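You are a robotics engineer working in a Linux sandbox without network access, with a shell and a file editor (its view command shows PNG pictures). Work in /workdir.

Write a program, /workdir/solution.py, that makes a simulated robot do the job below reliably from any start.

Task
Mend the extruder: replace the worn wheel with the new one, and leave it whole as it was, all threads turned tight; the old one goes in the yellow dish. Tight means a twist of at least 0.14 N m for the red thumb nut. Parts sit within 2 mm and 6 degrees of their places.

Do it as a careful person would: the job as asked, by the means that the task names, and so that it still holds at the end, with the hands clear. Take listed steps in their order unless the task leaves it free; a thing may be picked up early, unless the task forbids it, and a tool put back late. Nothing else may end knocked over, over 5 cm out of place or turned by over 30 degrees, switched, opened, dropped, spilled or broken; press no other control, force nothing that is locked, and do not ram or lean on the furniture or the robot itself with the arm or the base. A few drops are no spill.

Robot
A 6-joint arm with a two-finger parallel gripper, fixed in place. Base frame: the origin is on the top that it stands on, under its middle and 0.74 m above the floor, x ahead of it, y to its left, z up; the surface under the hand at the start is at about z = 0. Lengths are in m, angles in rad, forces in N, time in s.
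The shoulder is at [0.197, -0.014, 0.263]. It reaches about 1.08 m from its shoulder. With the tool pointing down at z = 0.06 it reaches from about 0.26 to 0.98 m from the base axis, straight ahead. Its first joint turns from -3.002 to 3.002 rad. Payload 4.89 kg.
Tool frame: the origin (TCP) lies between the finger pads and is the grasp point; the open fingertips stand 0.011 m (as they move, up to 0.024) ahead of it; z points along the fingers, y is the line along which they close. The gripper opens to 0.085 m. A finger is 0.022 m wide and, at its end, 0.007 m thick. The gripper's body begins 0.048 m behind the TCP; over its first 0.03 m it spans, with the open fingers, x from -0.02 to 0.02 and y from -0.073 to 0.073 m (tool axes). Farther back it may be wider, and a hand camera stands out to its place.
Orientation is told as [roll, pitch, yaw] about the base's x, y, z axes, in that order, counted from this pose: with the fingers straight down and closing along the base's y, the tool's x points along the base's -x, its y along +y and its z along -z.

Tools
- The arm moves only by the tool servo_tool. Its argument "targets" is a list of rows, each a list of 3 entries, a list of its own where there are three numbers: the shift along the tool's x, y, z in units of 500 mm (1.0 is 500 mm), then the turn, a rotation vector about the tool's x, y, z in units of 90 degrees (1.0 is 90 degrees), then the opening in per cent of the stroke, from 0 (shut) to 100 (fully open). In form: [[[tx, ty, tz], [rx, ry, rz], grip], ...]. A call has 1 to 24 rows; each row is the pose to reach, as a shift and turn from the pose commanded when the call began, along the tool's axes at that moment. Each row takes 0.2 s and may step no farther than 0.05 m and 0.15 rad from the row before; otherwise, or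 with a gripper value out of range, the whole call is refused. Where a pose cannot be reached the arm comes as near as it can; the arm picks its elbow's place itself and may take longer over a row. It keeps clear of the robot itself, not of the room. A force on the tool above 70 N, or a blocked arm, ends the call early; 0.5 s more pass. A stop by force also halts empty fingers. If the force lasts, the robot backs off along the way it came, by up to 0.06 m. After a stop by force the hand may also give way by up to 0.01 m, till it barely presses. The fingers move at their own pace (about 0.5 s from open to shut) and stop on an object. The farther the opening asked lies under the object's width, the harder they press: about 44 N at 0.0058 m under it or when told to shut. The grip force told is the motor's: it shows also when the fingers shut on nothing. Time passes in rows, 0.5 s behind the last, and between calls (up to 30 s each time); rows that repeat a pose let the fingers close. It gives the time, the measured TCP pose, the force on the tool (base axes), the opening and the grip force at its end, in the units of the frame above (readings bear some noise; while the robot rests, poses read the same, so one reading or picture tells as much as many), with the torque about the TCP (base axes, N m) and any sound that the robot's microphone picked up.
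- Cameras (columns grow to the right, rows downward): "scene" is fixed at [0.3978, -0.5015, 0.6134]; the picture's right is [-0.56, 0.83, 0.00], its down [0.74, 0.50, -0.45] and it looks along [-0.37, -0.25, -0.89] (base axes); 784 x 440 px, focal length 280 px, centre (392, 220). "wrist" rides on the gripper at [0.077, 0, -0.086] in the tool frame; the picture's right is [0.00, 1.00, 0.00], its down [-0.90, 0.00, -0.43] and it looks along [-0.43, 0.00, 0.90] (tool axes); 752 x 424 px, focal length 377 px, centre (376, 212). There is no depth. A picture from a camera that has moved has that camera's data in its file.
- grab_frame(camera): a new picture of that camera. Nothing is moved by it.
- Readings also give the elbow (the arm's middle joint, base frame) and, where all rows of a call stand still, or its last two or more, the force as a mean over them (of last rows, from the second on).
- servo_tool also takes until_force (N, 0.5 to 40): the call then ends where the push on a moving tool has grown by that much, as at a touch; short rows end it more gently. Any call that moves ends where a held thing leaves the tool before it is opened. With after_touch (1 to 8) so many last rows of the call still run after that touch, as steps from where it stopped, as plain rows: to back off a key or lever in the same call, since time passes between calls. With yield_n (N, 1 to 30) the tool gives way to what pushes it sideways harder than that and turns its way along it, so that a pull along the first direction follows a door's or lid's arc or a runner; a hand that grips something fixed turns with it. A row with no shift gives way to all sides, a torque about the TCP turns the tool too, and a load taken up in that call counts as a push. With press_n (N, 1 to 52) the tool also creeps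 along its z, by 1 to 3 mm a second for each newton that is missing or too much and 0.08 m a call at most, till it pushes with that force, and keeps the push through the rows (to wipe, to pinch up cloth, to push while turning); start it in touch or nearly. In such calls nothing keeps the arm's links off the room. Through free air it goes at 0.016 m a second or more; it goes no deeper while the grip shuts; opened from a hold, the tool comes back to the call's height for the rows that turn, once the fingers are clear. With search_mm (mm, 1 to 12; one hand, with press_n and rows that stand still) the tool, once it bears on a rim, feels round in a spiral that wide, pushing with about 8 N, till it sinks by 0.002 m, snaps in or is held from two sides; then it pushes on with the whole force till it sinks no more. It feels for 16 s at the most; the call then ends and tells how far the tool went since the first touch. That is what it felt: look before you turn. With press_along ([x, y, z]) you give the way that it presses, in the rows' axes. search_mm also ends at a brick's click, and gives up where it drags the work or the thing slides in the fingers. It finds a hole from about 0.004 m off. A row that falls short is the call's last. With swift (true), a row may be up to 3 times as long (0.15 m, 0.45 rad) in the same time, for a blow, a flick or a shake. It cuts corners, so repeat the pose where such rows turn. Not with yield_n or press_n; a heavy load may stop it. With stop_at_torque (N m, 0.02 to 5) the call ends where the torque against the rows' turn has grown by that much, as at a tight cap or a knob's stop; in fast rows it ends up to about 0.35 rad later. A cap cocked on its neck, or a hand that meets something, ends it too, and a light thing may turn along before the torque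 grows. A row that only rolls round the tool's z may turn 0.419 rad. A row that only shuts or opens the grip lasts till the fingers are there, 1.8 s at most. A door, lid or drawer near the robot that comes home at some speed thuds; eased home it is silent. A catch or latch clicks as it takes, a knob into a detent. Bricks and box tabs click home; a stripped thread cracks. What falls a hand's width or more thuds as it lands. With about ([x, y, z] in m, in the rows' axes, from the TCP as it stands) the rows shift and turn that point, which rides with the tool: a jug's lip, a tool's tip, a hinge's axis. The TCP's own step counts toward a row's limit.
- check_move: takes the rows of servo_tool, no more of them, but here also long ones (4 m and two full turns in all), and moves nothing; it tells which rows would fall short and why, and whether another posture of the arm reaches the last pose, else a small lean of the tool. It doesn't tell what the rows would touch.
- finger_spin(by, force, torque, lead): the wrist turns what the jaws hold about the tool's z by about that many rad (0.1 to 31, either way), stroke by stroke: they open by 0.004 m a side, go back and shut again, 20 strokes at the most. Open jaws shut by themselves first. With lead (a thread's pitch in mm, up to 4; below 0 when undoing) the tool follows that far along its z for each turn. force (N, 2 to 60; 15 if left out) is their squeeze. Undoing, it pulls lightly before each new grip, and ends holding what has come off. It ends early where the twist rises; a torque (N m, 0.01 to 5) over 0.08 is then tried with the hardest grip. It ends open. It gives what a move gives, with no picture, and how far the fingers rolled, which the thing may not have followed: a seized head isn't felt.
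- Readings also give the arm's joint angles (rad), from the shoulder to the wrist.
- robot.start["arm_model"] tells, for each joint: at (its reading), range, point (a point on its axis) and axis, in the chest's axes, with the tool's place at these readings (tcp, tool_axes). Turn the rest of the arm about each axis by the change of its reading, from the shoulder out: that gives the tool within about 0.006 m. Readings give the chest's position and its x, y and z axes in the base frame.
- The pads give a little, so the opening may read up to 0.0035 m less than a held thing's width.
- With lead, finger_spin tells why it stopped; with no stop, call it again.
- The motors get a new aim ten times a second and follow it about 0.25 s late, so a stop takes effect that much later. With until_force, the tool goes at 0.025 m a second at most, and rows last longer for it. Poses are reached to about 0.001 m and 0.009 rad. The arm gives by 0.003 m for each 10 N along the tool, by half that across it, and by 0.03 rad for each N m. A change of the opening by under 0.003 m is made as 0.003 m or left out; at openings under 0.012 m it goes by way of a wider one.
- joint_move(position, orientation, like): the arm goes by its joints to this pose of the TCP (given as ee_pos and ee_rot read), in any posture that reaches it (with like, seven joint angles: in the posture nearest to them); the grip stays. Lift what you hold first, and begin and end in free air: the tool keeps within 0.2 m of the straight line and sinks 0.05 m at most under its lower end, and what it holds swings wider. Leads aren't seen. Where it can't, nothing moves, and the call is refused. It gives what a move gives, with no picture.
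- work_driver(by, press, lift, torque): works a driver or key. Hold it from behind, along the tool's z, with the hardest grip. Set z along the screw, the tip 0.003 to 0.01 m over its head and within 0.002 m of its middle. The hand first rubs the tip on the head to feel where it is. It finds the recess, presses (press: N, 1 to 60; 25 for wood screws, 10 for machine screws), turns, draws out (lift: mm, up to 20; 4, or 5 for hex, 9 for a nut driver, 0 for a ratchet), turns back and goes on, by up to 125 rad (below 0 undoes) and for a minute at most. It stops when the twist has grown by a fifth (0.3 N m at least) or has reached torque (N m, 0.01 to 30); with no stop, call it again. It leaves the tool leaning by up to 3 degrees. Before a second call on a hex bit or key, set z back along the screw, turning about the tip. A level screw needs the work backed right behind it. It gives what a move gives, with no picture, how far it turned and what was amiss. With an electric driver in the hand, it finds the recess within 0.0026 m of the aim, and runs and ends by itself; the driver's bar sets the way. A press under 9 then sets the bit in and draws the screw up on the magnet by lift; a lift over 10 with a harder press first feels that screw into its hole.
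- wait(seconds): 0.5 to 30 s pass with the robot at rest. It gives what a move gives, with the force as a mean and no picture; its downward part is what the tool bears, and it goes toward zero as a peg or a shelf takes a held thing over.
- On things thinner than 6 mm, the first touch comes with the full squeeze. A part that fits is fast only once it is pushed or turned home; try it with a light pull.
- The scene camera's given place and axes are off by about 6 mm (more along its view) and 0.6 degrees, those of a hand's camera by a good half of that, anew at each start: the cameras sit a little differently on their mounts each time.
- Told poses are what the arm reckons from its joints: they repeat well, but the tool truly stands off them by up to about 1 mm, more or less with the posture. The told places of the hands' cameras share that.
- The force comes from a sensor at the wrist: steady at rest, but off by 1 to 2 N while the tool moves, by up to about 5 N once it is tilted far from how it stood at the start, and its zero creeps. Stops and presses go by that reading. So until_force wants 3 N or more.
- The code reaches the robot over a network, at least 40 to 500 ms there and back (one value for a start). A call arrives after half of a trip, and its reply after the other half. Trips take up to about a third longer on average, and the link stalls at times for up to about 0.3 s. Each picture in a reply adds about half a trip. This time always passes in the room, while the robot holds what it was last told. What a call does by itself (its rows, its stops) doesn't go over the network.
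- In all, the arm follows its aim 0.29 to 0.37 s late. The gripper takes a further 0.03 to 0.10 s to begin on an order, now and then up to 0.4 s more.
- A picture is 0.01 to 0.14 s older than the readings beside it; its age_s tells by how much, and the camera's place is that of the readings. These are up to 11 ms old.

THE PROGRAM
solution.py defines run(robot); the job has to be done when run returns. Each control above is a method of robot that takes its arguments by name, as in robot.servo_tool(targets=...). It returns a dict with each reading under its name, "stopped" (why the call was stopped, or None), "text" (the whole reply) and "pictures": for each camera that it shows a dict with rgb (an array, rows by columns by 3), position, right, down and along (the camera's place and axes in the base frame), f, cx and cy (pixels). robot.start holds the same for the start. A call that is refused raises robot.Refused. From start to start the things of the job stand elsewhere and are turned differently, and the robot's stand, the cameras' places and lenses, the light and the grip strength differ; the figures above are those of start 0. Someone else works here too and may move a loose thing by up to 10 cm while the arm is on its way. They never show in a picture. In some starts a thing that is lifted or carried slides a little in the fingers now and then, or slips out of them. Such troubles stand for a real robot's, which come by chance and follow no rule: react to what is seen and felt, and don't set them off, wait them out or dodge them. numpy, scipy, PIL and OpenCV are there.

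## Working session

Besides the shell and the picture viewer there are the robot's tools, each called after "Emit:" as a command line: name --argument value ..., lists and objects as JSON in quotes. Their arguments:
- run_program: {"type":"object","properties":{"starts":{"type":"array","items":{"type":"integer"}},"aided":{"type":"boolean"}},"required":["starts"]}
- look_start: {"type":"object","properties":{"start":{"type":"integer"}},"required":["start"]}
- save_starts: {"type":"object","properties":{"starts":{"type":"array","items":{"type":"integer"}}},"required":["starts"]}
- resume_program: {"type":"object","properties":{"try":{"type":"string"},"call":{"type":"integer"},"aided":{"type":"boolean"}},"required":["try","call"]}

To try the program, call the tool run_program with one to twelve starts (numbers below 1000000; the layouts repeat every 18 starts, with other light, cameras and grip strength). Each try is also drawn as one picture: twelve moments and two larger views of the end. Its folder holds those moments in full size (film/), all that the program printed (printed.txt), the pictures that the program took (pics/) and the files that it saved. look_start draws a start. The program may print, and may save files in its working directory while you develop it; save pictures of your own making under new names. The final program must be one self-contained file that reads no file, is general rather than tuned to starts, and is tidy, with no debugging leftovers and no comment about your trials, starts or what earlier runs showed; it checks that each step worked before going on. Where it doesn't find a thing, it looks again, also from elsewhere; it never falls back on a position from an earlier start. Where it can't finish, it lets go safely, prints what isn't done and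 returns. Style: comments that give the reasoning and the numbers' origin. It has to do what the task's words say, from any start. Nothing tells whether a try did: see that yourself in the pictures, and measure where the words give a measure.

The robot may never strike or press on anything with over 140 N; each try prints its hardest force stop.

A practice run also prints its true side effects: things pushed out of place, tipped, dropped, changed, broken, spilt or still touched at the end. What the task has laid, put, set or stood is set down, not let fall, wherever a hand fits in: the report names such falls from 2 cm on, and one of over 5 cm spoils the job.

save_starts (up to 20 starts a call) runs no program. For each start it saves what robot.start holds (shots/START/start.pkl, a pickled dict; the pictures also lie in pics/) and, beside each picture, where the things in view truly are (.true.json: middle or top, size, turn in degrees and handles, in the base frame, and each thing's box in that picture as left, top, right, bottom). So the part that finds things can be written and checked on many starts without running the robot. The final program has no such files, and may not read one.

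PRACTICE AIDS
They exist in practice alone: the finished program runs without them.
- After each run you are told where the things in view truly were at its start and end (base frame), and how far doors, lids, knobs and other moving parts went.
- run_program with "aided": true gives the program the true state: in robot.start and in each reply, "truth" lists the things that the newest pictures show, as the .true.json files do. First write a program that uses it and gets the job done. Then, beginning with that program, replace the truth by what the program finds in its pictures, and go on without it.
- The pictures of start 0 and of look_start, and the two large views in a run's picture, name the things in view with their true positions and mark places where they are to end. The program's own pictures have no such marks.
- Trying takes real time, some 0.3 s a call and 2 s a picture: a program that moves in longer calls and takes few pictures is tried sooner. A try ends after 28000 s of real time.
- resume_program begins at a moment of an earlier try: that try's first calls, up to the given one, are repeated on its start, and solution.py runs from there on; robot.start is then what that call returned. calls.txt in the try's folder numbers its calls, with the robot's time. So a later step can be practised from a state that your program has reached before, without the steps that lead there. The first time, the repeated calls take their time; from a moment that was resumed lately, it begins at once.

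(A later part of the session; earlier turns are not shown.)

```bash
cd /workdir && sed -n 440,860p src/p4_job.py
```

```text
    def carry(self, pose, clearance, most=0.3):
        """Lift the held part gently over the extruder's height, and bring it above a pose."""
        self.draw_out()
        tcp, pitch = self.hand_for(pose, most)
        hangs = self.held.half_height(self.in_hand[4]) - self.in_hand[2]
        self.arm.rise(self.level(max(CARRY, STUD_TOP + 0.014 + hangs)), step=0.012)
        self.check_hold()
        self.arm.move([tcp[0], tcp[1], self.arm.aim[2]], pose[3], pitch, step=0.025)
        self.check_hold()
        self.arm.move(tcp + clearance * UP, pose[3], pitch, step=0.02)
        self.check_hold()

    def release(self):
        if self.arm.squeezing:
            self.arm.jaws(self.arm.opening + ROOMY)
            if self.held is COVER_ON_EDGE:
                # The hand cannot lay it over; one finger tips it by its top, and the other keeps out of its way.
                self.arm.rise(self.level(COVER.width - 0.010) + fingertip(COVER.width + ROOMY))
                self.arm.jaws(COVER.width + ROOMY)
                self.arm.move(self.arm.aim + COVER.width * turn(self.arm.yaw)[:, 1], until_force=5)
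        self.held, self.backward = None, False
        self.arm.rise(self.level(CARRY))

    def put_down(self, pose, most=0.3, early=0.010):
        """Set the held part down by touch, and let go once it stands, unless it touches more than `early` too high."""
        self.carry(pose, 0.030, most)
        self.follow_slide()
        tcp, pitch = self.hand_for(pose, most)
        self.arm.move(tcp + 0.022 * UP, pose[3], pitch)
        self.arm.lower(tcp[2] - 0.014, 4)
        self.check_hold()
        if self.arm.position[2] > tcp[2] + early:
            raise Setback(f'something is in the way under the {self.held.name}')
        self.last_seen[self.held] = pose + [0, 0, 0, np.pi * self.backward, pitch + self.in_hand[4]]
        self.release()

    def empty_hand(self):
        """Set down what the fingers still hold, or note where it has left them."""
        if self.held and self.arm.holds(self.held):
            spot = self.way_back.pop(self.held, None)
            if spot is None:
                spot = self.free_spot(self.held, self.from_both_sides(0.14, CLOSE), backward=self.backward)
            self.put_down(spot, early=np.inf)
        elif self.held:
            yaw = self.arm.yaw + np.pi * self.backward
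            self.last_seen[self.held] = np.r_[self.arm.position[:2], self.level(0), yaw, 0.0]
        self.release()

    def slanting_grips(self, middle, axes, body, relief):
        """The grips with room for a level hand on the cover, across its width or its thickness, the best first."""
        grips = []
        for (part, across), side, along, bite in itertools.product(zip((COVER, COVER_ON_EDGE), axes.T[1:]), (-1, 1),
                                                                   np.linspace(-0.04, 0.04, 9), (0.008, 0.002)):
            yaw, tips = np.arctan2(across[1], across[0]) + side * QUARTER, middle + along * axes[:, 0]
            # The tips go past the middle of the lower side, and open around all that stands between them.
            floor = self.level(min(relief.top(tips), 0) + TIP_GAP)
            tips[2] = max(tips[2] - abs(across[2]) * part.width / 2 - bite, floor)
            x, y, z = ((body - tips) @ turn(yaw)).T
            between = y[(np.abs(x) < 0.014) & (z > -0.005)]
            # Jaws that meet a side at over 50 degrees skid off it, and the palm is 70 mm above the tips.
            if abs(across[2]) > 0.76 or not len(between) or np.ptp(between) + ROOMY > 0.085 or z.max() > 0.064:
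                continue
            opening = np.ptp(between) + ROOMY
            tcp = tips + turn(yaw) @ [0, (between.min() + between.max()) / 2, fingertip(part.width)]
            gap = relief.room(underside(hand_around(np.ptp(between))), tcp[None], [yaw])[0, 0]
            length = axes[:, 0] @ turn(yaw)
            lean = -np.arctan(length[2] / length[0])
            # Best is a roomy grip square to the sides and near the middle, from which pitching lays the cover flat.
            merit = (min(gap, 0.012) / 2 + bite / 2 - 0.008 * across[2] ** 2 - 0.04 * abs(along)
                     - 0.002 * (part is COVER_ON_EDGE) - 0.002 * max(lean, 0))
            if gap > 0.001 and self.arm.can_face(tcp, yaw):
                grips.append((merit, part, tcp, yaw, opening, z.max(), lean))
        return [grip[1:] for grip in sorted(grips, key=lambda grip: -grip[0])]

    def lift_cover_out(self, middle, grips, views):
        """Take the cover by the first grip in reach and lay it on a free spot; returns whether it got hold of it."""
        for part, tcp, yaw, opening, depth, lean in grips:
            if self.arm.reaches(tcp, yaw, 0.0):
                ahead, backward = (middle - tcp) @ turn(yaw)[:, 0], self.faces_back(COVER, yaw)
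                spot = self.free_spot(COVER, views, np.clip(-lean, 0, PITCH_FORTH), ahead, backward)
                try:
                    self.grasp_at(part, tcp, yaw, 0.0, opening, depth)
                except Setback:
                    self.release()
                    return False
                self.held, self.backward, self.in_hand_match = part, backward, 0.0
                self.last_seen[COVER] = spot + [0, 0, 0, np.pi * backward, 0]
                self.in_hand = np.r_[((middle - self.arm.position) @ self.arm.attitude) * [1, 0, 1], 0, lean]
                # On edge, it is stood beside the spot that it is then tipped onto.
                beside = np.array([0, -1, 1]) * (part.height - COVER.height) / 2
                self.put_down(np.r_[posed(beside, spot), spot[3:]], PITCH_FORTH, early=np.inf)
                return True
        return False

    def openness(self, pose, relief):
        """The room that the open hand would have at the cover, if that lay flat at a pose."""
        middle = np.r_[pose[:2], self.level(COVER.height / 2)]
        holds = middle + np.outer(np.linspace(-0.03, 0.03, 7), turn(pose[3])[:, 0])
        gaps = relief.room(self.hand_points(COVER, self.grip_offset(COVER), 0.0), holds, pose[3] + np.array([0, np.pi]))
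        # One hold with 8 mm is enough, and more of them are safer. Its middle has to stay on the plate and in reach.
        astray = max(self.bench.past_edge[self.bench.cells(middle)] + 0.02, NEAREST - self.arm.distance(middle), 0)
        return np.minimum(gaps, 0.008).max() + 0.3 * np.minimum(gaps, 0.008).mean() - astray

    def cover_pushes(self, pose, body, relief):
        """Pushes square to the cover's sides, as (gain, the fingertips' start, their way, the relief after it)."""
        middle = pose[:3]
        for axes in map(turn, pose[3] + np.arange(4) * QUARTER):
            x, y, z = ((body - middle) @ axes).T
            for aside in np.array([0, -0.7, 0.7]) * y.max():
                # The fingers reach 14 mm from their middle; they come down 4 mm before the face in their lane.
                ahead = x + (np.abs(y - aside) > 0.014)
                face = ahead < ahead.min() + 0.002
                tips = middle + axes @ [ahead.min() - 0.018, aside, z[face].mean() - 0.002]
                tips[2] = max(tips[2], self.level(TIP_GAP))
                # Friction acts about 30 mm from the cover's middle, so a push that passes it by also turns it.
                shift, spin = np.array([0.03 ** 2, -aside]) / (0.03 ** 2 + aside ** 2)
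                lengths = np.arange(0, 0.045 if aside else 0.105, 0.01)
                moves = [np.r_[middle + length * shift * axes[:, 0], length * spin, 0] for length in lengths]
                inside = np.array([np.mean(relief.gaps(posed(body - middle, move) + 0.002 * UP) < 0) for move in moves])
                for length, move, shoved in list(zip(lengths, moves, np.maximum.accumulate(inside) - inside[0]))[2:]:
                    gain = self.openness(move + [0, 0, 0, pose[3], 0], relief) - 0.25 * shoved
                    yield gain, tips, (length + 0.010) * axes[:, 0], relief

    def dish_pushes(self, pose, body, views):
        """The same for pushes on the dish's walls from within. They keep it well inside the 5 cm that it may move."""
        bench, dish = self.bench, self.last_seen[DISH]
        bare = bench.bare(views, [body, posed(DISH.solid, dish)])
        others = bench.heights(bare, self.fitted) > 0
        for side, size in enumerate((DISH.length, DISH.width) * 2):
            way = turn(dish[3] + side * QUARTER)[:, 0]
            moved = dish + np.r_[0.025 * way, 0, 0]
            if apart(moved, self.dish_place) < 0.035 and apart(moved, pose) > apart(dish, pose):
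                shoved = others[bench.under(moved, DISH.length, DISH.width)].mean()
                after = Relief(bench, bench.heights(bare, self.fitted, moved))
                # Only the thin tips dip in, between the wall and the worn wheel's place.
                tips = np.r_[dish[:2], self.level(DISH.height - 0.005)] + (size / 2 - DISH_WALL - 0.015) * way
                yield self.openness(pose, after) - 0.25 * shoved - 0.002, tips, 0.029 * way, after

    def tries_at(self, place):
        return sum(apart(place, earlier) < 0.008 for earlier in self.tried_at)

    def clear_around(self, body, views):
        """Set aside one small part that lies within a finger's room of the cover; returns whether there was one."""
        for part in (*NUTS, NEW_WHEEL):
            for pose in () if part in self.fitted else self.spot(part, views, 0.45)[:1]:
                if apart(body.T, pose).min() < part.width / 2 + 0.025 and not self.tries_at(pose):
                    self.tried_at.append(pose)
                    self.last_seen[part], spot = pose, self.free_spot(part, views)
                    self.pick_up(part)
                    self.put_down(spot)
                    return True
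        return False

    def push_apart(self, pose, body, views, relief):
        """Push the cover or the dish with shut fingers, so that the open ones will fit around the cover."""
        hand, pushes = underside(finger_boxes(0) + BODY_BOXES), list(self.cover_pushes(pose, body, relief))
        if self.dish_place is not None:
            pushes += self.dish_pushes(pose, body, views)
        plans = []
        for gain, tips, way, after in pushes:
            start = tips + fingertip(0) * UP
            lane = start + np.outer(np.linspace(0, 0.8, 9), way)
            yaws = np.arctan2(way[1], way[0]) + np.arange(4) * QUARTER
            gaps = np.minimum(relief.room(hand, lane[:1], yaws), after.room(hand, lane, yaws)).min(axis=1)
            # The fingers' flat sides push better than their sloping backs, and a push tried before has not helped.
            merits = (gain + 20 * np.minimum(gaps - 0.001, 0) - 0.02 * np.linalg.norm(way)
                      - 0.005 * (np.arange(4) % 2) - 0.01 * self.tries_at(start) - ~self.arm.can_face(start, yaws))
            plans.append((merits.max(), start, way, yaws[merits.argmax()]))
        _, start, way, yaw = max(plans, key=lambda plan: plan[0])
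        self.tried_at.append(start)
        self.travel(np.r_[start[:2], max(body[:, 2].max() + fingertip(0), start[2] + 0.01) + 0.012], yaw, opening=0.0)
        if not self.arm.lower(start[2], 4):
            self.arm.move(start + way, step=0.001, until_force=8)
        self.release()

    def lay_out_cover(self):
        """Bring the cover from where it leans, stands or is hemmed in after a fall to lie flat in the open."""
        region = (self.bench.past_edge < 0) & self.off_the_base(NEAREST)
        for _ in range(6):
            views = self.from_both_sides(-0.06) + self.from_both_sides(0.1)
            middle, axes, match = self.bench.slanting_cover(views, region)
            # Half of its outline may lie under the deck or on the dark foot.
            if match < 0.5:
                raise Setback('the cover was not found')
            for dish in self.spot(DISH, views, DISH_MATCH)[:1]:
                self.last_seen[DISH] = dish
            yaw = same_end(np.arctan2(axes[1, 0], axes[0, 0]), self.last_seen.get(COVER, self.extruder)[3])
            pose = self.last_seen[COVER] = np.r_[middle, yaw, 0.0]
            body = lattice(COVER.solid[0], COVER.solid[-1], 0.003) @ axes.T + middle
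            relief = self.relief(views, [body])
            if self.lift_cover_out(middle, self.slanting_grips(middle, axes, body, relief), views):
                return
            if not self.clear_around(body, views):
                self.push_apart(pose, body, views, relief)

    def drag_out(self, part, pose, relief):
        """Draw a small part that is hemmed in to a more open place near by, under the shut fingertips."""
        def shifts(most, count):
            line = np.linspace(-most, most, count)
            return np.array(list(itertools.product(line, line, [0.0])))

        ways, yaws = shifts(0.03, 21), np.array(self.yaws(pose, *np.arange(-11, 12) * np.pi / 12))
        room = relief.room(self.hand_points(part, self.grip_offset(part, pose[4]), 0.0), pose[:3] + ways, yaws)
        # On its way the part may graze a wall, by as much as the relief's grain, but not go through it.
        lanes = relief.gaps(pose[:3] + np.multiply.outer([0.5, 0.75, 1], ways)).min(axis=0) - part.width / 2
        merits = np.minimum(room.max(axis=0), 0.016) + 2 * np.minimum(lanes + Bench.CELL, 0)
        way = ways[np.argmax(merits - 0.02 * np.linalg.norm(ways, axis=1))]
        # The tips may stand a little off the part's middle, to keep off a wall that is higher than it.
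        spots = pose[:3] + shifts(0.004, 3) + (part.half_height(pose[4]) + fingertip(0)) * UP
        hand = underside(finger_boxes(0) + BODY_BOXES)
        gaps = np.minimum(relief.room(hand, spots, yaws), relief.room(hand, spots + way, yaws))
        k, i = np.unravel_index(np.argmax(np.minimum(gaps, 0.004) - apart(spots.T, pose) / 4), gaps.shape)
        self.travel(spots[i] + 0.015 * UP, yaws[k], opening=0.0)
        # The pads hold better on it than it does on the plate, so a light press, once built up, takes it along.
        if self.arm.lower(spots[i, 2] - 0.004, 3, step=0.001):
            self.arm.move(self.arm.aim, rest=4, press_n=4)
            self.arm.move(self.arm.aim + way, step=0.002, press_n=4)
        self.release()

    def find(self, part):
        """As the eyes find it; a cover that lies flat nowhere is laid out first."""
        try:
            return super().find(part)
        except Setback:
            if part is not COVER:
                raise
        self.lay_out_cover()
        return super().find(part)

    def pick_up(self, part, ahead=0.0, upright=True):
        """Find a loose part and take it with a level hand.

        One that has toppled is rolled on by pitching the hand, till it tips upright as it is set down;
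        one that only a leaning hand gets at is moved to a free spot first. Turning a nut over takes two rolls.
        The cover fits either way round, but it is laid anew up to twice so that it goes back as it was.
        """
        for moves in range(5):
            pose, views = self.find(part)
            # The height of what it lies on is known better than pictures tell its own.
            relief = self.relief(views, [posed(part.solid, pose)])
            support = relief.top(pose[:3])
            if abs(pose[2] - self.level(support + part.half_height(pose[4]))) < 0.003:
                pose[2] = self.level(support + part.half_height(pose[4]))
            toppled = abs(pose[4]) > 1
            yaw, pitch, room = self.best_grip(part, pose, views, ahead)
            if part is COVER and room < 0.001:
                self.lay_out_cover()
                continue
            blocked, self.blocked_at = self.blocked_at is not None and apart(pose, self.blocked_at) < 0.015, None
            if part.round and (blocked or room < 0 and moves < 2):
                self.drag_out(part, pose, relief)
                continue
            if not (upright and (toppled or pitch or moves < 2 and self.faces_back(part, yaw))):
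                if support == 0:
                    self.way_back[part] = np.r_[pose[:2], self.level(part.height / 2), yaw, 0.0]
                return self.take(part, pose, yaw, pitch, ahead)
            views += self.from_both_sides()
            yaw, pitch, _ = self.best_grip(part, pose, views, wanted=PITCH_BACK * toppled)
            most = PITCH_FORTH if toppled else pitch
            spot = self.free_spot(part, views, most, backward=self.faces_back(part, yaw))
            self.take(part, pose, yaw, pitch)
            self.put_down(spot, most)
        raise Setback(f'the {part.name} could not be set upright in the open')

    def thread_on(self, pose, force):
        """Lower the held part over its pins to a pose, feeling for them if it lands on their tips."""
        part = self.held
        depth = self.level(part.pin_top) - (pose[2] - part.height / 2)
        self.carry(pose, depth + 0.010)
        if not self.follow_slide() or abs(self.in_hand[4]) > 0.12 or np.any(
                np.abs(self.in_hand[:3] - self.grip_offset(part, ahead=self.ahead(part))) > [0.004, 0.002, 0.006]):
            raise Setback(f'the {part.name} has slid too far in the fingers')
        tcp, pitch = self.hand_for(pose)
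        self.arm.settle(tcp + (depth + 0.005) * UP, pose[3], pitch)
        for feel in (False, True):
            if feel:
                self.arm.move(self.arm.aim, rest=2, press_n=force, search_mm=3)
                self.check_hold()
            self.arm.lower(tcp[2] - 0.002, force, step=0.001)
            self.check_hold()
            if self.arm.position[2] - tcp[2] < depth - 0.003:
                return
        raise Setback(f'the {part.name} did not go over its pin')

    def ahead(self, part):
        return self.bench.facing * WHEEL_AHEAD * (part in WHEELS)


class Job(Hands):
    """The steps. Each may be begun again after a setback, since it starts from what it sees."""

    def spin_nut(self, nut, ending, **how):
        """Turn the nut till finger_spin tells that ending. The thread has 6.5 turns, and a call makes 2 or 3."""
        self.held = None
        for _ in range(5):
            stopped = self.arm.spin(force=40, **how)
            if ending in stopped:
                return
            if 'nothing' in stopped:
                break
            if apart(self.at(nut.x), self.arm.position) > 0.0015:
                self.arm.move(np.r_[self.at(nut.x)[:2], self.arm.aim[2]], pitch=0.0)
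        raise Setback(f'the {nut.name} does not follow the fingers')

    def lift_off(self, part, pose):
        """Take a part from its pins into the hand; a nut is unscrewed for that."""
        if part in NUTS:
            self.grasp(part, pose, pose[3])
            self.spin_nut(part, 'come off', by=-31, lead=-THREAD_PITCH)
            self.held, self.in_hand, self.in_hand_match = part, np.r_[self.grip_offset(part), 0, 0], 0.0
        else:
            self.take(part, pose, pose[3], ahead=self.ahead(part))
        self.fitted.discard(part)

    def out_of_the_way(self, pose):
        """Whether a part that has slipped lies neither on the extruder nor in the dish."""
        return pose[2] < self.level(0.02) and apart(pose, self.last_seen.get(DISH, pose)) > DISH.length / 2

    def take_off(self, part):
        spot = self.free_spot(part, self.overview())
        pose = self.on_pin(part, self.inspect())
        if pose is not None:
            self.lift_off(part, pose)
        elif self.out_of_the_way(self.find(part)[0]):
            return
        else:
            self.pick_up(part)
        self.put_down(spot)

    def worn_wheel_in_dish(self):
        wheel, views = self.find(WORN_WHEEL)
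        dish = (self.spot(DISH, views, DISH_MATCH) or [None])[0]
        return dish is not None and np.all(np.abs((wheel - dish)[:3] @ turn(dish[3])) < [0.036, 0.029, 0.006])

    def scrap(self):
        dish = self.find(DISH)[0]
        pose = None if COVER in self.fitted else self.on_pin(WORN_WHEEL, self.inspect())
        if pose is None:
            self.pick_up(WORN_WHEEL, upright=False)
        else:
            self.lift_off(WORN_WHEEL, pose)
        self.put_down(np.r_[dish[:2], self.level(DISH_FLOOR + WORN_WHEEL.height / 2), self.extruder[3], 0.0], most=0)
        if not self.worn_wheel_in_dish():
            raise Setback('the worn wheel is not in the dish')

    def put_on(self, part):
        """Bring a wheel or the cover down on its seat, or screw a nut down till it is tight."""
        views = self.inspect()
        pose = self.on_pin(part, views)
        if pose is None:
            target = self.mouth_of_thread(part, views) if part in NUTS else self.home(part)
            self.pick_up(part, self.ahead(part))
            # A nut only has to be set on; the others are pushed home.
            self.thread_on(target, 6 if part in NUTS else 12)
            self.last_seen[part] = target
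            # Spinning needs the hand on the stud's axis; after a slide or a search it takes a new grip.
            if part in NUTS and (apart(self.arm.position, target) > 0.0015 or abs(self.in_hand[4]) > 0.03
                                 or abs(self.in_hand[2] - self.grip_offset(part)[2]) > 0.002):
                self.release()
                self.grasp(part, target, target[3])
        elif part in NUTS:
            self.grasp(part, pose, pose[3])
        if part in NUTS:
            self.spin_nut(part, 'torque asked', by=31, lead=THREAD_PITCH, torque=TIGHTEN_TO)
        self.release()
        pose = self.on_pin(part, self.inspect())
        if not self.seated(part, pose):
            if pose is not None:
                self.lift_off(part, pose)
            raise Setback(f'the {part.name} is not down on its seat')

    def check_dish(self):
        if not self.worn_wheel_in_dish():
            self.scrap()

    def steps(self):
        return [('find the extruder', self.survey),
                ('take off the far nut', self.take_off, FAR_NUT),
                ('take off the near nut', self.take_off, NEAR_NUT),
                ('take off the cover', self.take_off, COVER),
                ('put the worn wheel in the dish', self.scrap),
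                ('fit the new wheel', self.put_on, NEW_WHEEL),
                ('fit the cover', self.put_on, COVER),
                ('screw on the near nut', self.put_on, NEAR_NUT),
                ('screw on the far nut', self.put_on, FAR_NUT),
                ('try the near nut again, now that the cover has settled', self.put_on, NEAR_NUT),
                ('see that the worn wheel is still in the dish', self.check_dish)]

    def attempt(self, step, *args):
        """Returns whether the step was done."""
        for _ in range(TRIES):
            try:
                self.empty_hand()
                step(*args)
                return True
            except (Setback, self.robot.Refused) as setback:
                print(f'Setback: {setback}.')
        return False

    def stand_clear(self):
        """Rise and swing left, which takes the shoulder away from the leaflet."""
        self.arm.rise(SEARCH)
        angle = self.arm.bearing(self.arm.aim) + 0.4
        place = self.arm.axis + max(self.arm.distance(self.arm.aim), 0.5) * turn(angle)[:, 0]
        self.arm.sweep([place[0], place[1], SEARCH], angle)


def run(robot):
    job = Job(robot)
    to_do = job.steps()
    while to_do:
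        _, step, *args = to_do[0]
        # A worn wheel that is off the shaft but astray does not hold up the mending; the last step seeks it again.
        if not job.attempt(step, *args) and (step != job.scrap or WORN_WHEEL in job.fitted):
            break
        to_do.pop(0)
    job.attempt(job.stand_clear)
    if to_do:
        print(f'Not done: {"; ".join(step[0] for step in to_do)}.')
    else:
        print('Done: the new wheel is in, the cover is on, both nuts are tight and the worn wheel is in the dish.')
```

```bash
cd /workdir && sed -n 225,421p src/p2_vision.py
```

```text
ASSEMBLED = [on_extruder(part) for part in (FAR_NUT, NEAR_NUT, COVER)]


def nut_pairs(view):
    """Poses of the extruder that pairs of red patches, a stud spacing apart, would stand for."""
    level = PLATE_THICKNESS + NUT_SEAT + FAR_NUT.height / 2
    for a, b in itertools.combinations(view.blobs('red', level, 0.012, 0.036), 2):
        middle, gap = (a + b) / 2, b - a
        if abs(np.linalg.norm(gap) - 2 * STUD_X) < 0.012:
            gap *= np.sign(gap[:2] @ middle[:2])
            yield np.array([middle[0], middle[1], PLATE_THICKNESS, np.arctan2(gap[1], gap[0]), 0.0])


class Bench:
    """The jig and the table around it, seen from above on a grid in the extruder's frame."""

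    CELL = 0.002
    X, Y = np.meshgrid(np.arange(-0.44, 0.44, CELL), np.arange(-0.34, 0.34, CELL), indexing='ij')

    def __init__(self, pose, facing):
        self.pose, self.facing = pose.copy(), facing
        self.past_edge = np.maximum(np.abs(self.X) - PLATE_HALF[0],
                                    np.abs(self.Y - facing * PLATE_SHIFT) - PLATE_HALF[1])
        # Deck, cover and nuts overhang the plate and hide it from the camera.
        self.head = posed(box((-0.051, -0.024, 0.045), (0.051, 0.024, NUT_SEAT + FAR_NUT.height)), pose)

    def under(self, pose, length, width):
        """The cells of a rectangle about a pose."""
        local = (self.points(0.0) - pose[:3]) @ turn(pose[3])
        return (np.abs(local[..., 0]) < length / 2) & (np.abs(local[..., 1]) < width / 2)

    def cells(self, points):
        local = (points - self.pose[:3]) @ turn(self.pose[3])
        index = np.round((local[..., :2] - [self.X[0, 0], self.Y[0, 0]]) / self.CELL).astype(int)
        return tuple(np.moveaxis(index.clip(0, np.array(self.X.shape) - 1), -1, 0))

    def points(self, height):
        return posed(np.dstack([self.X, self.Y, np.full(self.X.shape, height)]), self.pose)

    def flatten(self, view, image, height):
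        """An image laid on the level plane at that height, and where the view shows that plane."""
        pixels = view.camera.project(self.points(height))
        hidden = view.hidden | view.mask([self.head] if height < WHEEL_SEAT else [])
        return sample(image, pixels), sample(hidden, pixels, 1) == 0

    def cast(self, views):
        """The tint that light and camera give to the plate, which is a neutral pale grey."""
        flats = [self.flatten(view, view.rgb, 0.0) for view in views]
        colour = np.median(np.vstack([rgb[seen & (self.past_edge < -0.035)] for rgb, seen in flats]), axis=0)
        return colour / colour.mean()

    def likely_poses(self, part, views, level, region, count):
        """Where in the region a patch of the part's shape and colour stands out most from its surroundings."""
        height = level + part.height / 2
        yaws = [0.0] if part.round else np.arange(12) * np.pi / 12
        x, y = np.meshgrid(*[np.arange(-38, 39) * self.CELL] * 2, indexing='ij')
        total, seen_by = np.zeros((2, len(yaws)) + self.X.shape)
        for view in views:
            image, seen = self.flatten(view, view.map(part.colour), height)
            layers = np.dstack([image * seen, seen]).astype(np.float32)
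            for k, yaw in enumerate(yaws):
                u, v = x * np.cos(yaw) + y * np.sin(yaw), y * np.cos(yaw) - x * np.sin(yaw)
                out = np.maximum(abs(u) - part.length / 2, abs(v) - part.width / 2)
                out = np.hypot(x, y) - part.width / 2 if part.round else out
                # The ring keeps 5 mm off, since a slanting view draws a part out by about half its height.
                core, ring = (cv2.filter2D(layers, -1, kernel / kernel.sum(), borderType=cv2.BORDER_CONSTANT)
                              for kernel in (out < -0.001, (out > 0.005) & (out < 0.011)))
                enough = (core[..., 1] > 0.6) & (ring[..., 1] > 0.35)
                step = core[..., 0] / np.maximum(core[..., 1], 0.1) - ring[..., 0] / np.maximum(ring[..., 1], 0.1)
                total[k] += enough * np.tanh(step)
                seen_by[k] += enough
        score, poses = total / (seen_by + 0.2) * region, []
        while len(poses) < count and score.max() > 0.15:
            k, i, j = np.unravel_index(score.argmax(), score.shape)
            poses.append(np.r_[posed([self.X[i, j], self.Y[i, j], height], self.pose), self.pose[3] + yaws[k], 0.0])
            score[:, np.hypot(self.X - self.X[i, j], self.Y - self.Y[i, j]) < 0.8 * part.width] = 0
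        return poses

    def slanting_cover(self, views, region):
        """The cover's middle and axes at whatever slant it has, and how well that matches.

        Random poses climb to where their silhouettes take in the most dark pixels and the fewest others;
        the best of them, and the likeliest level ones on the plate and on the extruder, are then fitted to edges.
        Darkness outside the region or on the extruder's foot tells nothing; where the deck should show, it does.
        """
        plate, maps = self.points(0.0)[region], []
        for view in views:
            telling = (view.mask([plate]) > view.mask([posed(FOOT, self.pose)])) | view.mask([posed(DECK, self.pose)])
            # Broad shadows are taken off. Even under glare the cover is then darker than the plate by 0.3.
            dark = np.clip(ndimage.white_tophat(view.map('dark'), 91) / 0.25 - 1, -1, 1)
            maps.append(np.minimum(np.minimum(dark, 1 - 2 * view.map('vivid')), telling) * (1 - view.hidden))
        half = COVER.solid[-1]
        points = lattice(-0.85 * half, 0.85 * half, 0.012)

        def score(trials):
            axes = Rotation.from_rotvec(trials[:, 3:]).as_matrix()
            placed = points @ axes.transpose(0, 2, 1) + trials[:, None, :3]
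            total = -100 * np.maximum(self.pose[2] - PLATE_THICKNESS - placed[..., 2].min(axis=1), 0)
            for view, image in zip(views, maps):
                sight = trials[:, :3] - view.camera.position
                area = np.abs(np.einsum('ni,nij->nj', sight, axes)) @ (half[2] / half) / np.linalg.norm(sight, axis=1)
                total += area * sample(image, view.camera.project(placed)).mean(axis=1)
            return total

        random = np.random.default_rng(0)
        trials = np.c_[random.choice(plate, 30000) + np.outer(random.uniform(0, 0.11, 30000), UP),
                       Rotation.random(30000, random).as_rotvec()]
        trials = trials[np.argsort(-score(trials))[:200]]
        for size in np.geomspace(1, 0.1, 30):
            moved = trials + random.normal(size=(20, *trials.shape)) * size * np.repeat([0.01, 0.3], 3)
            moved[0] = trials
            trials = moved[score(moved.reshape(-1, 6)).reshape(20, -1).argmax(axis=0), np.arange(len(trials))]

        def scene(values):
            solid = Rotation.from_rotvec(values[3:]).apply(COVER.solid) + values[:3]
            return [(view, view.camera, solid, COVER.colour) for view in views]

        level = (self.likely_poses(COVER, views, 0.0, self.past_edge < 0.03, 4)
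                 + self.likely_poses(COVER, views, COVER_SEAT, self.under(self.pose, 0.17, 0.09), 3))
        guesses = [*trials[np.argsort(-score(trials))[:60:3]], *(np.r_[pose[:3], pose[3] * UP] for pose in level)]
        values, matches = max((fit(scene, guess, np.repeat([0.005, 0.1], 3), (12, 8, 4, 2.5)) for guess in guesses),
                              key=lambda item: np.nansum(item[1]))
        return values[:3], Rotation.from_rotvec(values[3:]).as_matrix(), mean_match(matches)

    def bare(self, views, ignore=()):
        """The cells that some view shows as plain and pale, and those that only the solids in `ignore` hide."""
        bare, covered, taken = np.zeros((3,) + self.X.shape, bool)
        for view in views:
            # Shadows here are soft, so a band-pass tells the edges of things from them.
            dark = view.map('dark')
            busy = np.abs(cv2.GaussianBlur(dark, (0, 0), 1) - cv2.GaussianBlur(dark, (0, 0), 2.5)) > 0.035
            plain = ~ndimage.binary_dilation(busy, np.ones((3, 3)))
            plain &= (view.map('vivid') < 0.6) & (dark < np.median(dark) + 1.3)
            ignored = cv2.dilate(view.mask(ignore), np.ones((11, 11), np.uint8))
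            flat, seen = self.flatten(view, np.dstack([plain, ignored]), 0.0)
            bare |= seen & (flat[..., 0] > flat[..., 1])
            covered |= seen & (flat[..., 1] > 0)
            taken |= seen & ~flat.any(axis=2)
        bare |= covered & ~taken
        # An enclosed plain patch no larger than the dish is the top of something, or glare on it.
        labels = ndimage.label(bare)[0]
        return bare & (np.bincount(labels.ravel())[labels] * self.CELL ** 2 > DISH.length * DISH.width)

    def open_table(self, views):
        """Where parts may lie: around the plate, up to the foot of the leaflet, which shows them in print."""
        seen = np.any([self.flatten(view, view.hidden, 0.0)[1] for view in views], axis=0)
        beside = seen & ~self.bare(views) & (self.past_edge > 0) & (np.abs(self.X) < 0.15)
        large = self.Y[ndimage.binary_opening(beside, np.ones((25, 25)))]
        left, right = large[large > 0].min(initial=1), large[large < 0].max(initial=-1)
        return (self.past_edge < 0.2) & (self.Y < left + 0.02) & (self.Y > right - 0.02)

    def heights(self, bare, fitted, dish=None, loose=()):
        """How high things may stand on each cell; `fitted` are the parts on the extruder, `loose` small ones' poses."""
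        bare = bare | self.under(self.pose, *2 * FOOT[-1, :2])
        # Specks are grain, and the plate's edge shows as a line that is thinner than any part.
        bare = np.where(np.abs(self.past_edge) < 0.012,
                        *(~ndimage.binary_opening(~bare, np.ones((size, size))) for size in (8, 3)))
        # No loose thing is higher than a nut on its side; beside the plate a leaflet may rise at about 55 degrees.
        heights = np.where(bare, -PLATE_THICKNESS * (self.past_edge > 0.004),
                           FAR_NUT.width * np.ceil(np.maximum(1, 1.4 * self.past_edge / FAR_NUT.width)))
        if dish is not None:
            heights[self.under(dish, DISH.length, DISH.width)] = DISH.height
            heights[self.under(dish, DISH.length - 2 * DISH_WALL, DISH.width - 2 * DISH_WALL)] = DISH_FLOOR
        for pose in loose:
            cells = apart(self.points(0.0).T, pose).T < FAR_NUT.width / 2
            heights[cells] = np.maximum(heights[cells], FAR_NUT.width)
        x, y = self.facing * self.X, np.abs(self.Y)
        for x_from, x_to, y_from, y_to, top in BLOCKS:
            heights[(x >= x_from) & (x <= x_to) & (y >= y_from) & (y <= y_to)] = top
        for part in fitted:
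            cells = (np.abs(self.X - part.x) <= part.length / 2) & (y <= part.width / 2)
            heights[cells] = np.maximum(heights[cells], part.seat + part.height)
        return heights


class Relief:
    """Heights over the bench, and the room that they leave."""

    def __init__(self, bench, heights):
        self.bench, self.heights, self.tops = bench, heights, np.unique(heights)[1:]
        distance = ndimage.distance_transform_edt
        self.distances = np.array([(distance(heights < top) - distance(heights >= top)) * bench.CELL
                                   for top in self.tops] + [np.ones(heights.shape)])

    def top(self, place):
        return self.heights[self.bench.cells(place)]

    def gaps(self, points):
        """How far each point stays from what stands as high as it; below zero, how deep it is in."""
        bands = np.searchsorted(self.tops, points[..., 2] - self.bench.pose[2] - 0.0005)
        return self.distances[(bands, *self.bench.cells(points))]

    def room(self, points, places, yaws):
        """The least gap of these points, for each yaw and place that they are put at."""
        return np.array([self.gaps(places[:, None] + points @ turn(yaw).T).min(axis=1) for yaw in yaws])
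```

```bash
cd /workdir && cat dev/mkresume.sh dev/resume.py /tmp/test_n.py dev/hem2.py build.sh dev/ed.py dev/nutlog.py; ls runs | tail -15
```

```text
#!/bin/bash
# mkresume.sh RUN CALL START TESTFILE
cd /workdir
python3 - $3 > /tmp/head.py <<'P'
import pickle,sys,json,numpy as np
s=pickle.load(open(f'/workdir/shots/{sys.argv[1]}/start.pkl','rb'))
print('_MODEL =',repr({k:np.array(v).tolist() for k,v in s['arm_model'].items()}))
P
python3 dev/resume.py $1 $2 >> /tmp/head.py
cat dev/trouble.py $4 >> /tmp/head.py
./build.sh /tmp/head.py
# dev: make a header that restores the job's state of an earlier run at a look
import sys,pickle,numpy as np
run,n=sys.argv[1],int(sys.argv[2])
st=pickle.load(open(f'/workdir/runs/{run}/state.pk','rb'))[n]
a=lambda x:'np.array(%r)'%np.round(np.array(x,float),6).tolist()
print(f'''
_P = {{p.name: p for p in NUTS + WHEELS + (COVER, DISH)}}
def _restore(robot):
    robot.start.setdefault('arm_model', _MODEL)
    job = Job(robot)
    job.mount, job.cast, job.extruder = {a(st['mount'])}, {a(st['cast'])}, {a(st['extruder'])}
    job.bench = Bench(job.extruder, {st['facing']})
    job.open_table = job.bench.open_table(job.from_both_sides())
    job.fitted = {{_P[n] for n in {st['fitted']!r}}}
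    job.last_seen = {{{', '.join('_P[%r]: %s'%(k,a(v)) for k,v in st['last_seen'].items())}}}
    job.dish_place = job.last_seen.get(DISH)
    return job
''')
_wrap(Job, 'drag_out')
def _to_corner(job, part, sx, sy):
    dish = job.find(DISH)[0]
    job.pick_up(part)
    spot = posed([sx * 0.022, 0, 0], dish)
    job.put_down(np.r_[spot[:2], job.level(DISH_FLOOR + part.height / 2), same_end(dish[3], job.extruder[3] + 0.1), 0], early=np.inf)
    pose, views = job.find(part)
    top = pose[:3] + (part.half_height(pose[4]) + fingertip(0)) * UP + posed([-sx * 0.002, -sy * 0.003, 0], np.r_[0, 0, 0, dish[3], 0])
    job.travel(top + 0.015 * UP, same_end(dish[3], job.extruder[3] + 0.1), opening=0.0)
    job.arm.lower(top[2] - 0.004, 3, step=0.001)
    job.arm.move(job.arm.aim + turn(dish[3]) @ [sx * 0.007, sy * 0.022, 0], step=0.002, press_n=4)
    job.release(); job.overview()
_lk = Eyes.look
def _lk2(self):
    if _N[0] > 420: raise SystemError('call limit')
    return _lk(self)
Eyes.look = _lk2
def _t(job):
    job.last_seen[FAR_NUT] = np.r_[0.52, 0.22, job.level(0), 0, 0]
    job.attempt(_repark, job, FAR_NUT)
    _log('TEST corner')
    job.attempt(_to_corner, job, FAR_NUT, 1, 1)
    _log('TEST fetch')
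    job.attempt(_repark, job, FAR_NUT)
    _log('TEST corner 2')
    job.attempt(_to_corner, job, FAR_NUT, -1, -1)
    _log('TEST fetch')
    job.attempt(job.put_on, FAR_NUT); job.attempt(job.check_dish); job.attempt(job.stand_clear)
run = _test(_t)
exec(open('/workdir/dev/lib.py').read())
import re
run='062_start235'; T=open(f'/workdir/runs/{run}/log.txt').read()
arm=Arm.__new__(Arm); arm.axis=np.array([0.0602,0,0]); arm.offset=0.137
for seg in (T, T[T.index('TEST fetch'):]):
    m=re.search(r'> best_grip far thumb nut \[([^]]*)\] \(V(\d+), V(\d+)\)',seg); pose=np.array(m.group(1).split(),float)
    vs=[runview(run,int(n)) for n in m.groups()[1:]]; st=vs[0].st; ex=st['extruder']
    j=Job.__new__(Job); j.extruder=ex; j.bench=Bench(ex,st['facing']); P={p.name:p for p in NUTS+WHEELS+(COVER,DISH)}
    j.fitted={P[n] for n in st['fitted']}; j.last_seen={P[k]:v for k,v in st['last_seen'].items()}; j.last_seen[FAR_NUT]=pose; j.held=None
    r=j.relief(vs,[posed(FAR_NUT.solid,pose)]); yaws=ex[3]+np.arange(-11,12)*np.pi/12; yaws=yaws[arm.can_face(pose,yaws)]
    print(pose, 'dish-local',np.round((pose-j.last_seen[DISH])[:3]@turn(j.last_seen[DISH][3]),4))
    for p in (0,.2,.4,-.27):
        print(p,[ '%.4f@%.2f'%(g.max(),yaws[g.argmax()]) for a in (0,-.004,-.006,-.008,.006) for g in [r.room(Hands.hand_points(FAR_NUT,Hands.grip_offset(FAR_NUT,pose[4],p,a),p),pose[None,:3],yaws)[:,0]]])
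d=j.last_seen[DISH]
for name,cands in (('level',[(0,0)]),('shifted',[(0,0),(0,.006),(0,-.006),(.2,0),(.2,-.006)])):
    print(name)
    for y in np.arange(-.021,.0211,.006):
        pl=posed([[x,y,0] for x in np.arange(0.012,.031,.003)],np.r_[d[:2],pose[2],d[3],0])
        print('%6.3f'%y,np.round(1000*np.max([r.room(Hands.hand_points(FAR_NUT,Hands.grip_offset(FAR_NUT,0,p,a),p),pl,yaws).max(axis=0) for p,a in cands],axis=0)).astype(int))
#!/bin/bash
cd /workdir; cat src/p*.py > solution.py
if [ "$1" != final ]; then cat dev/tail.py >> solution.py; [ -n "$1" ] && cat "$1" >> solution.py; fi
python3 -m py_compile solution.py && wc -l solution.py
def edit(path,*pairs):
    s=open(path).read()
    for a,b in zip(pairs[::2],pairs[1::2]):
        assert s.count(a)==1,(s.count(a),a); s=s.replace(a,b)
    open(path,'w').write(s)
P1,P2,P3,P4=('/workdir/src/'+n for n in('p1_model.py','p2_vision.py','p3_arm.py','p4_job.py'))
import sys,re
last=None
for l in open(f'/workdir/runs/{sys.argv[1]}/log.txt'):
    l=l.rstrip()
    if ' look ' in l:
        m=[x for x in l.split(' look ')[1].split('; ') if any(k in x for k in sys.argv[2].split(',')) and '0.098]' not in x]
        m='; '.join(m)
        if m and m!=last: print('     TRUE',m); last=m
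    elif re.search(r'TEST|drag_out|press_n|< best_grip|<! grasp_at|> take |> put_down|< find|Error|Traceback|^<!',l): print(l[:230])
055_start238
055_start239
055_start240
055_start241
055_start242
055_start243
056_start240
058_start235
058_start24
058_start240
059_start235
060_start235
061_start235
062_start235
cal0.pk
```

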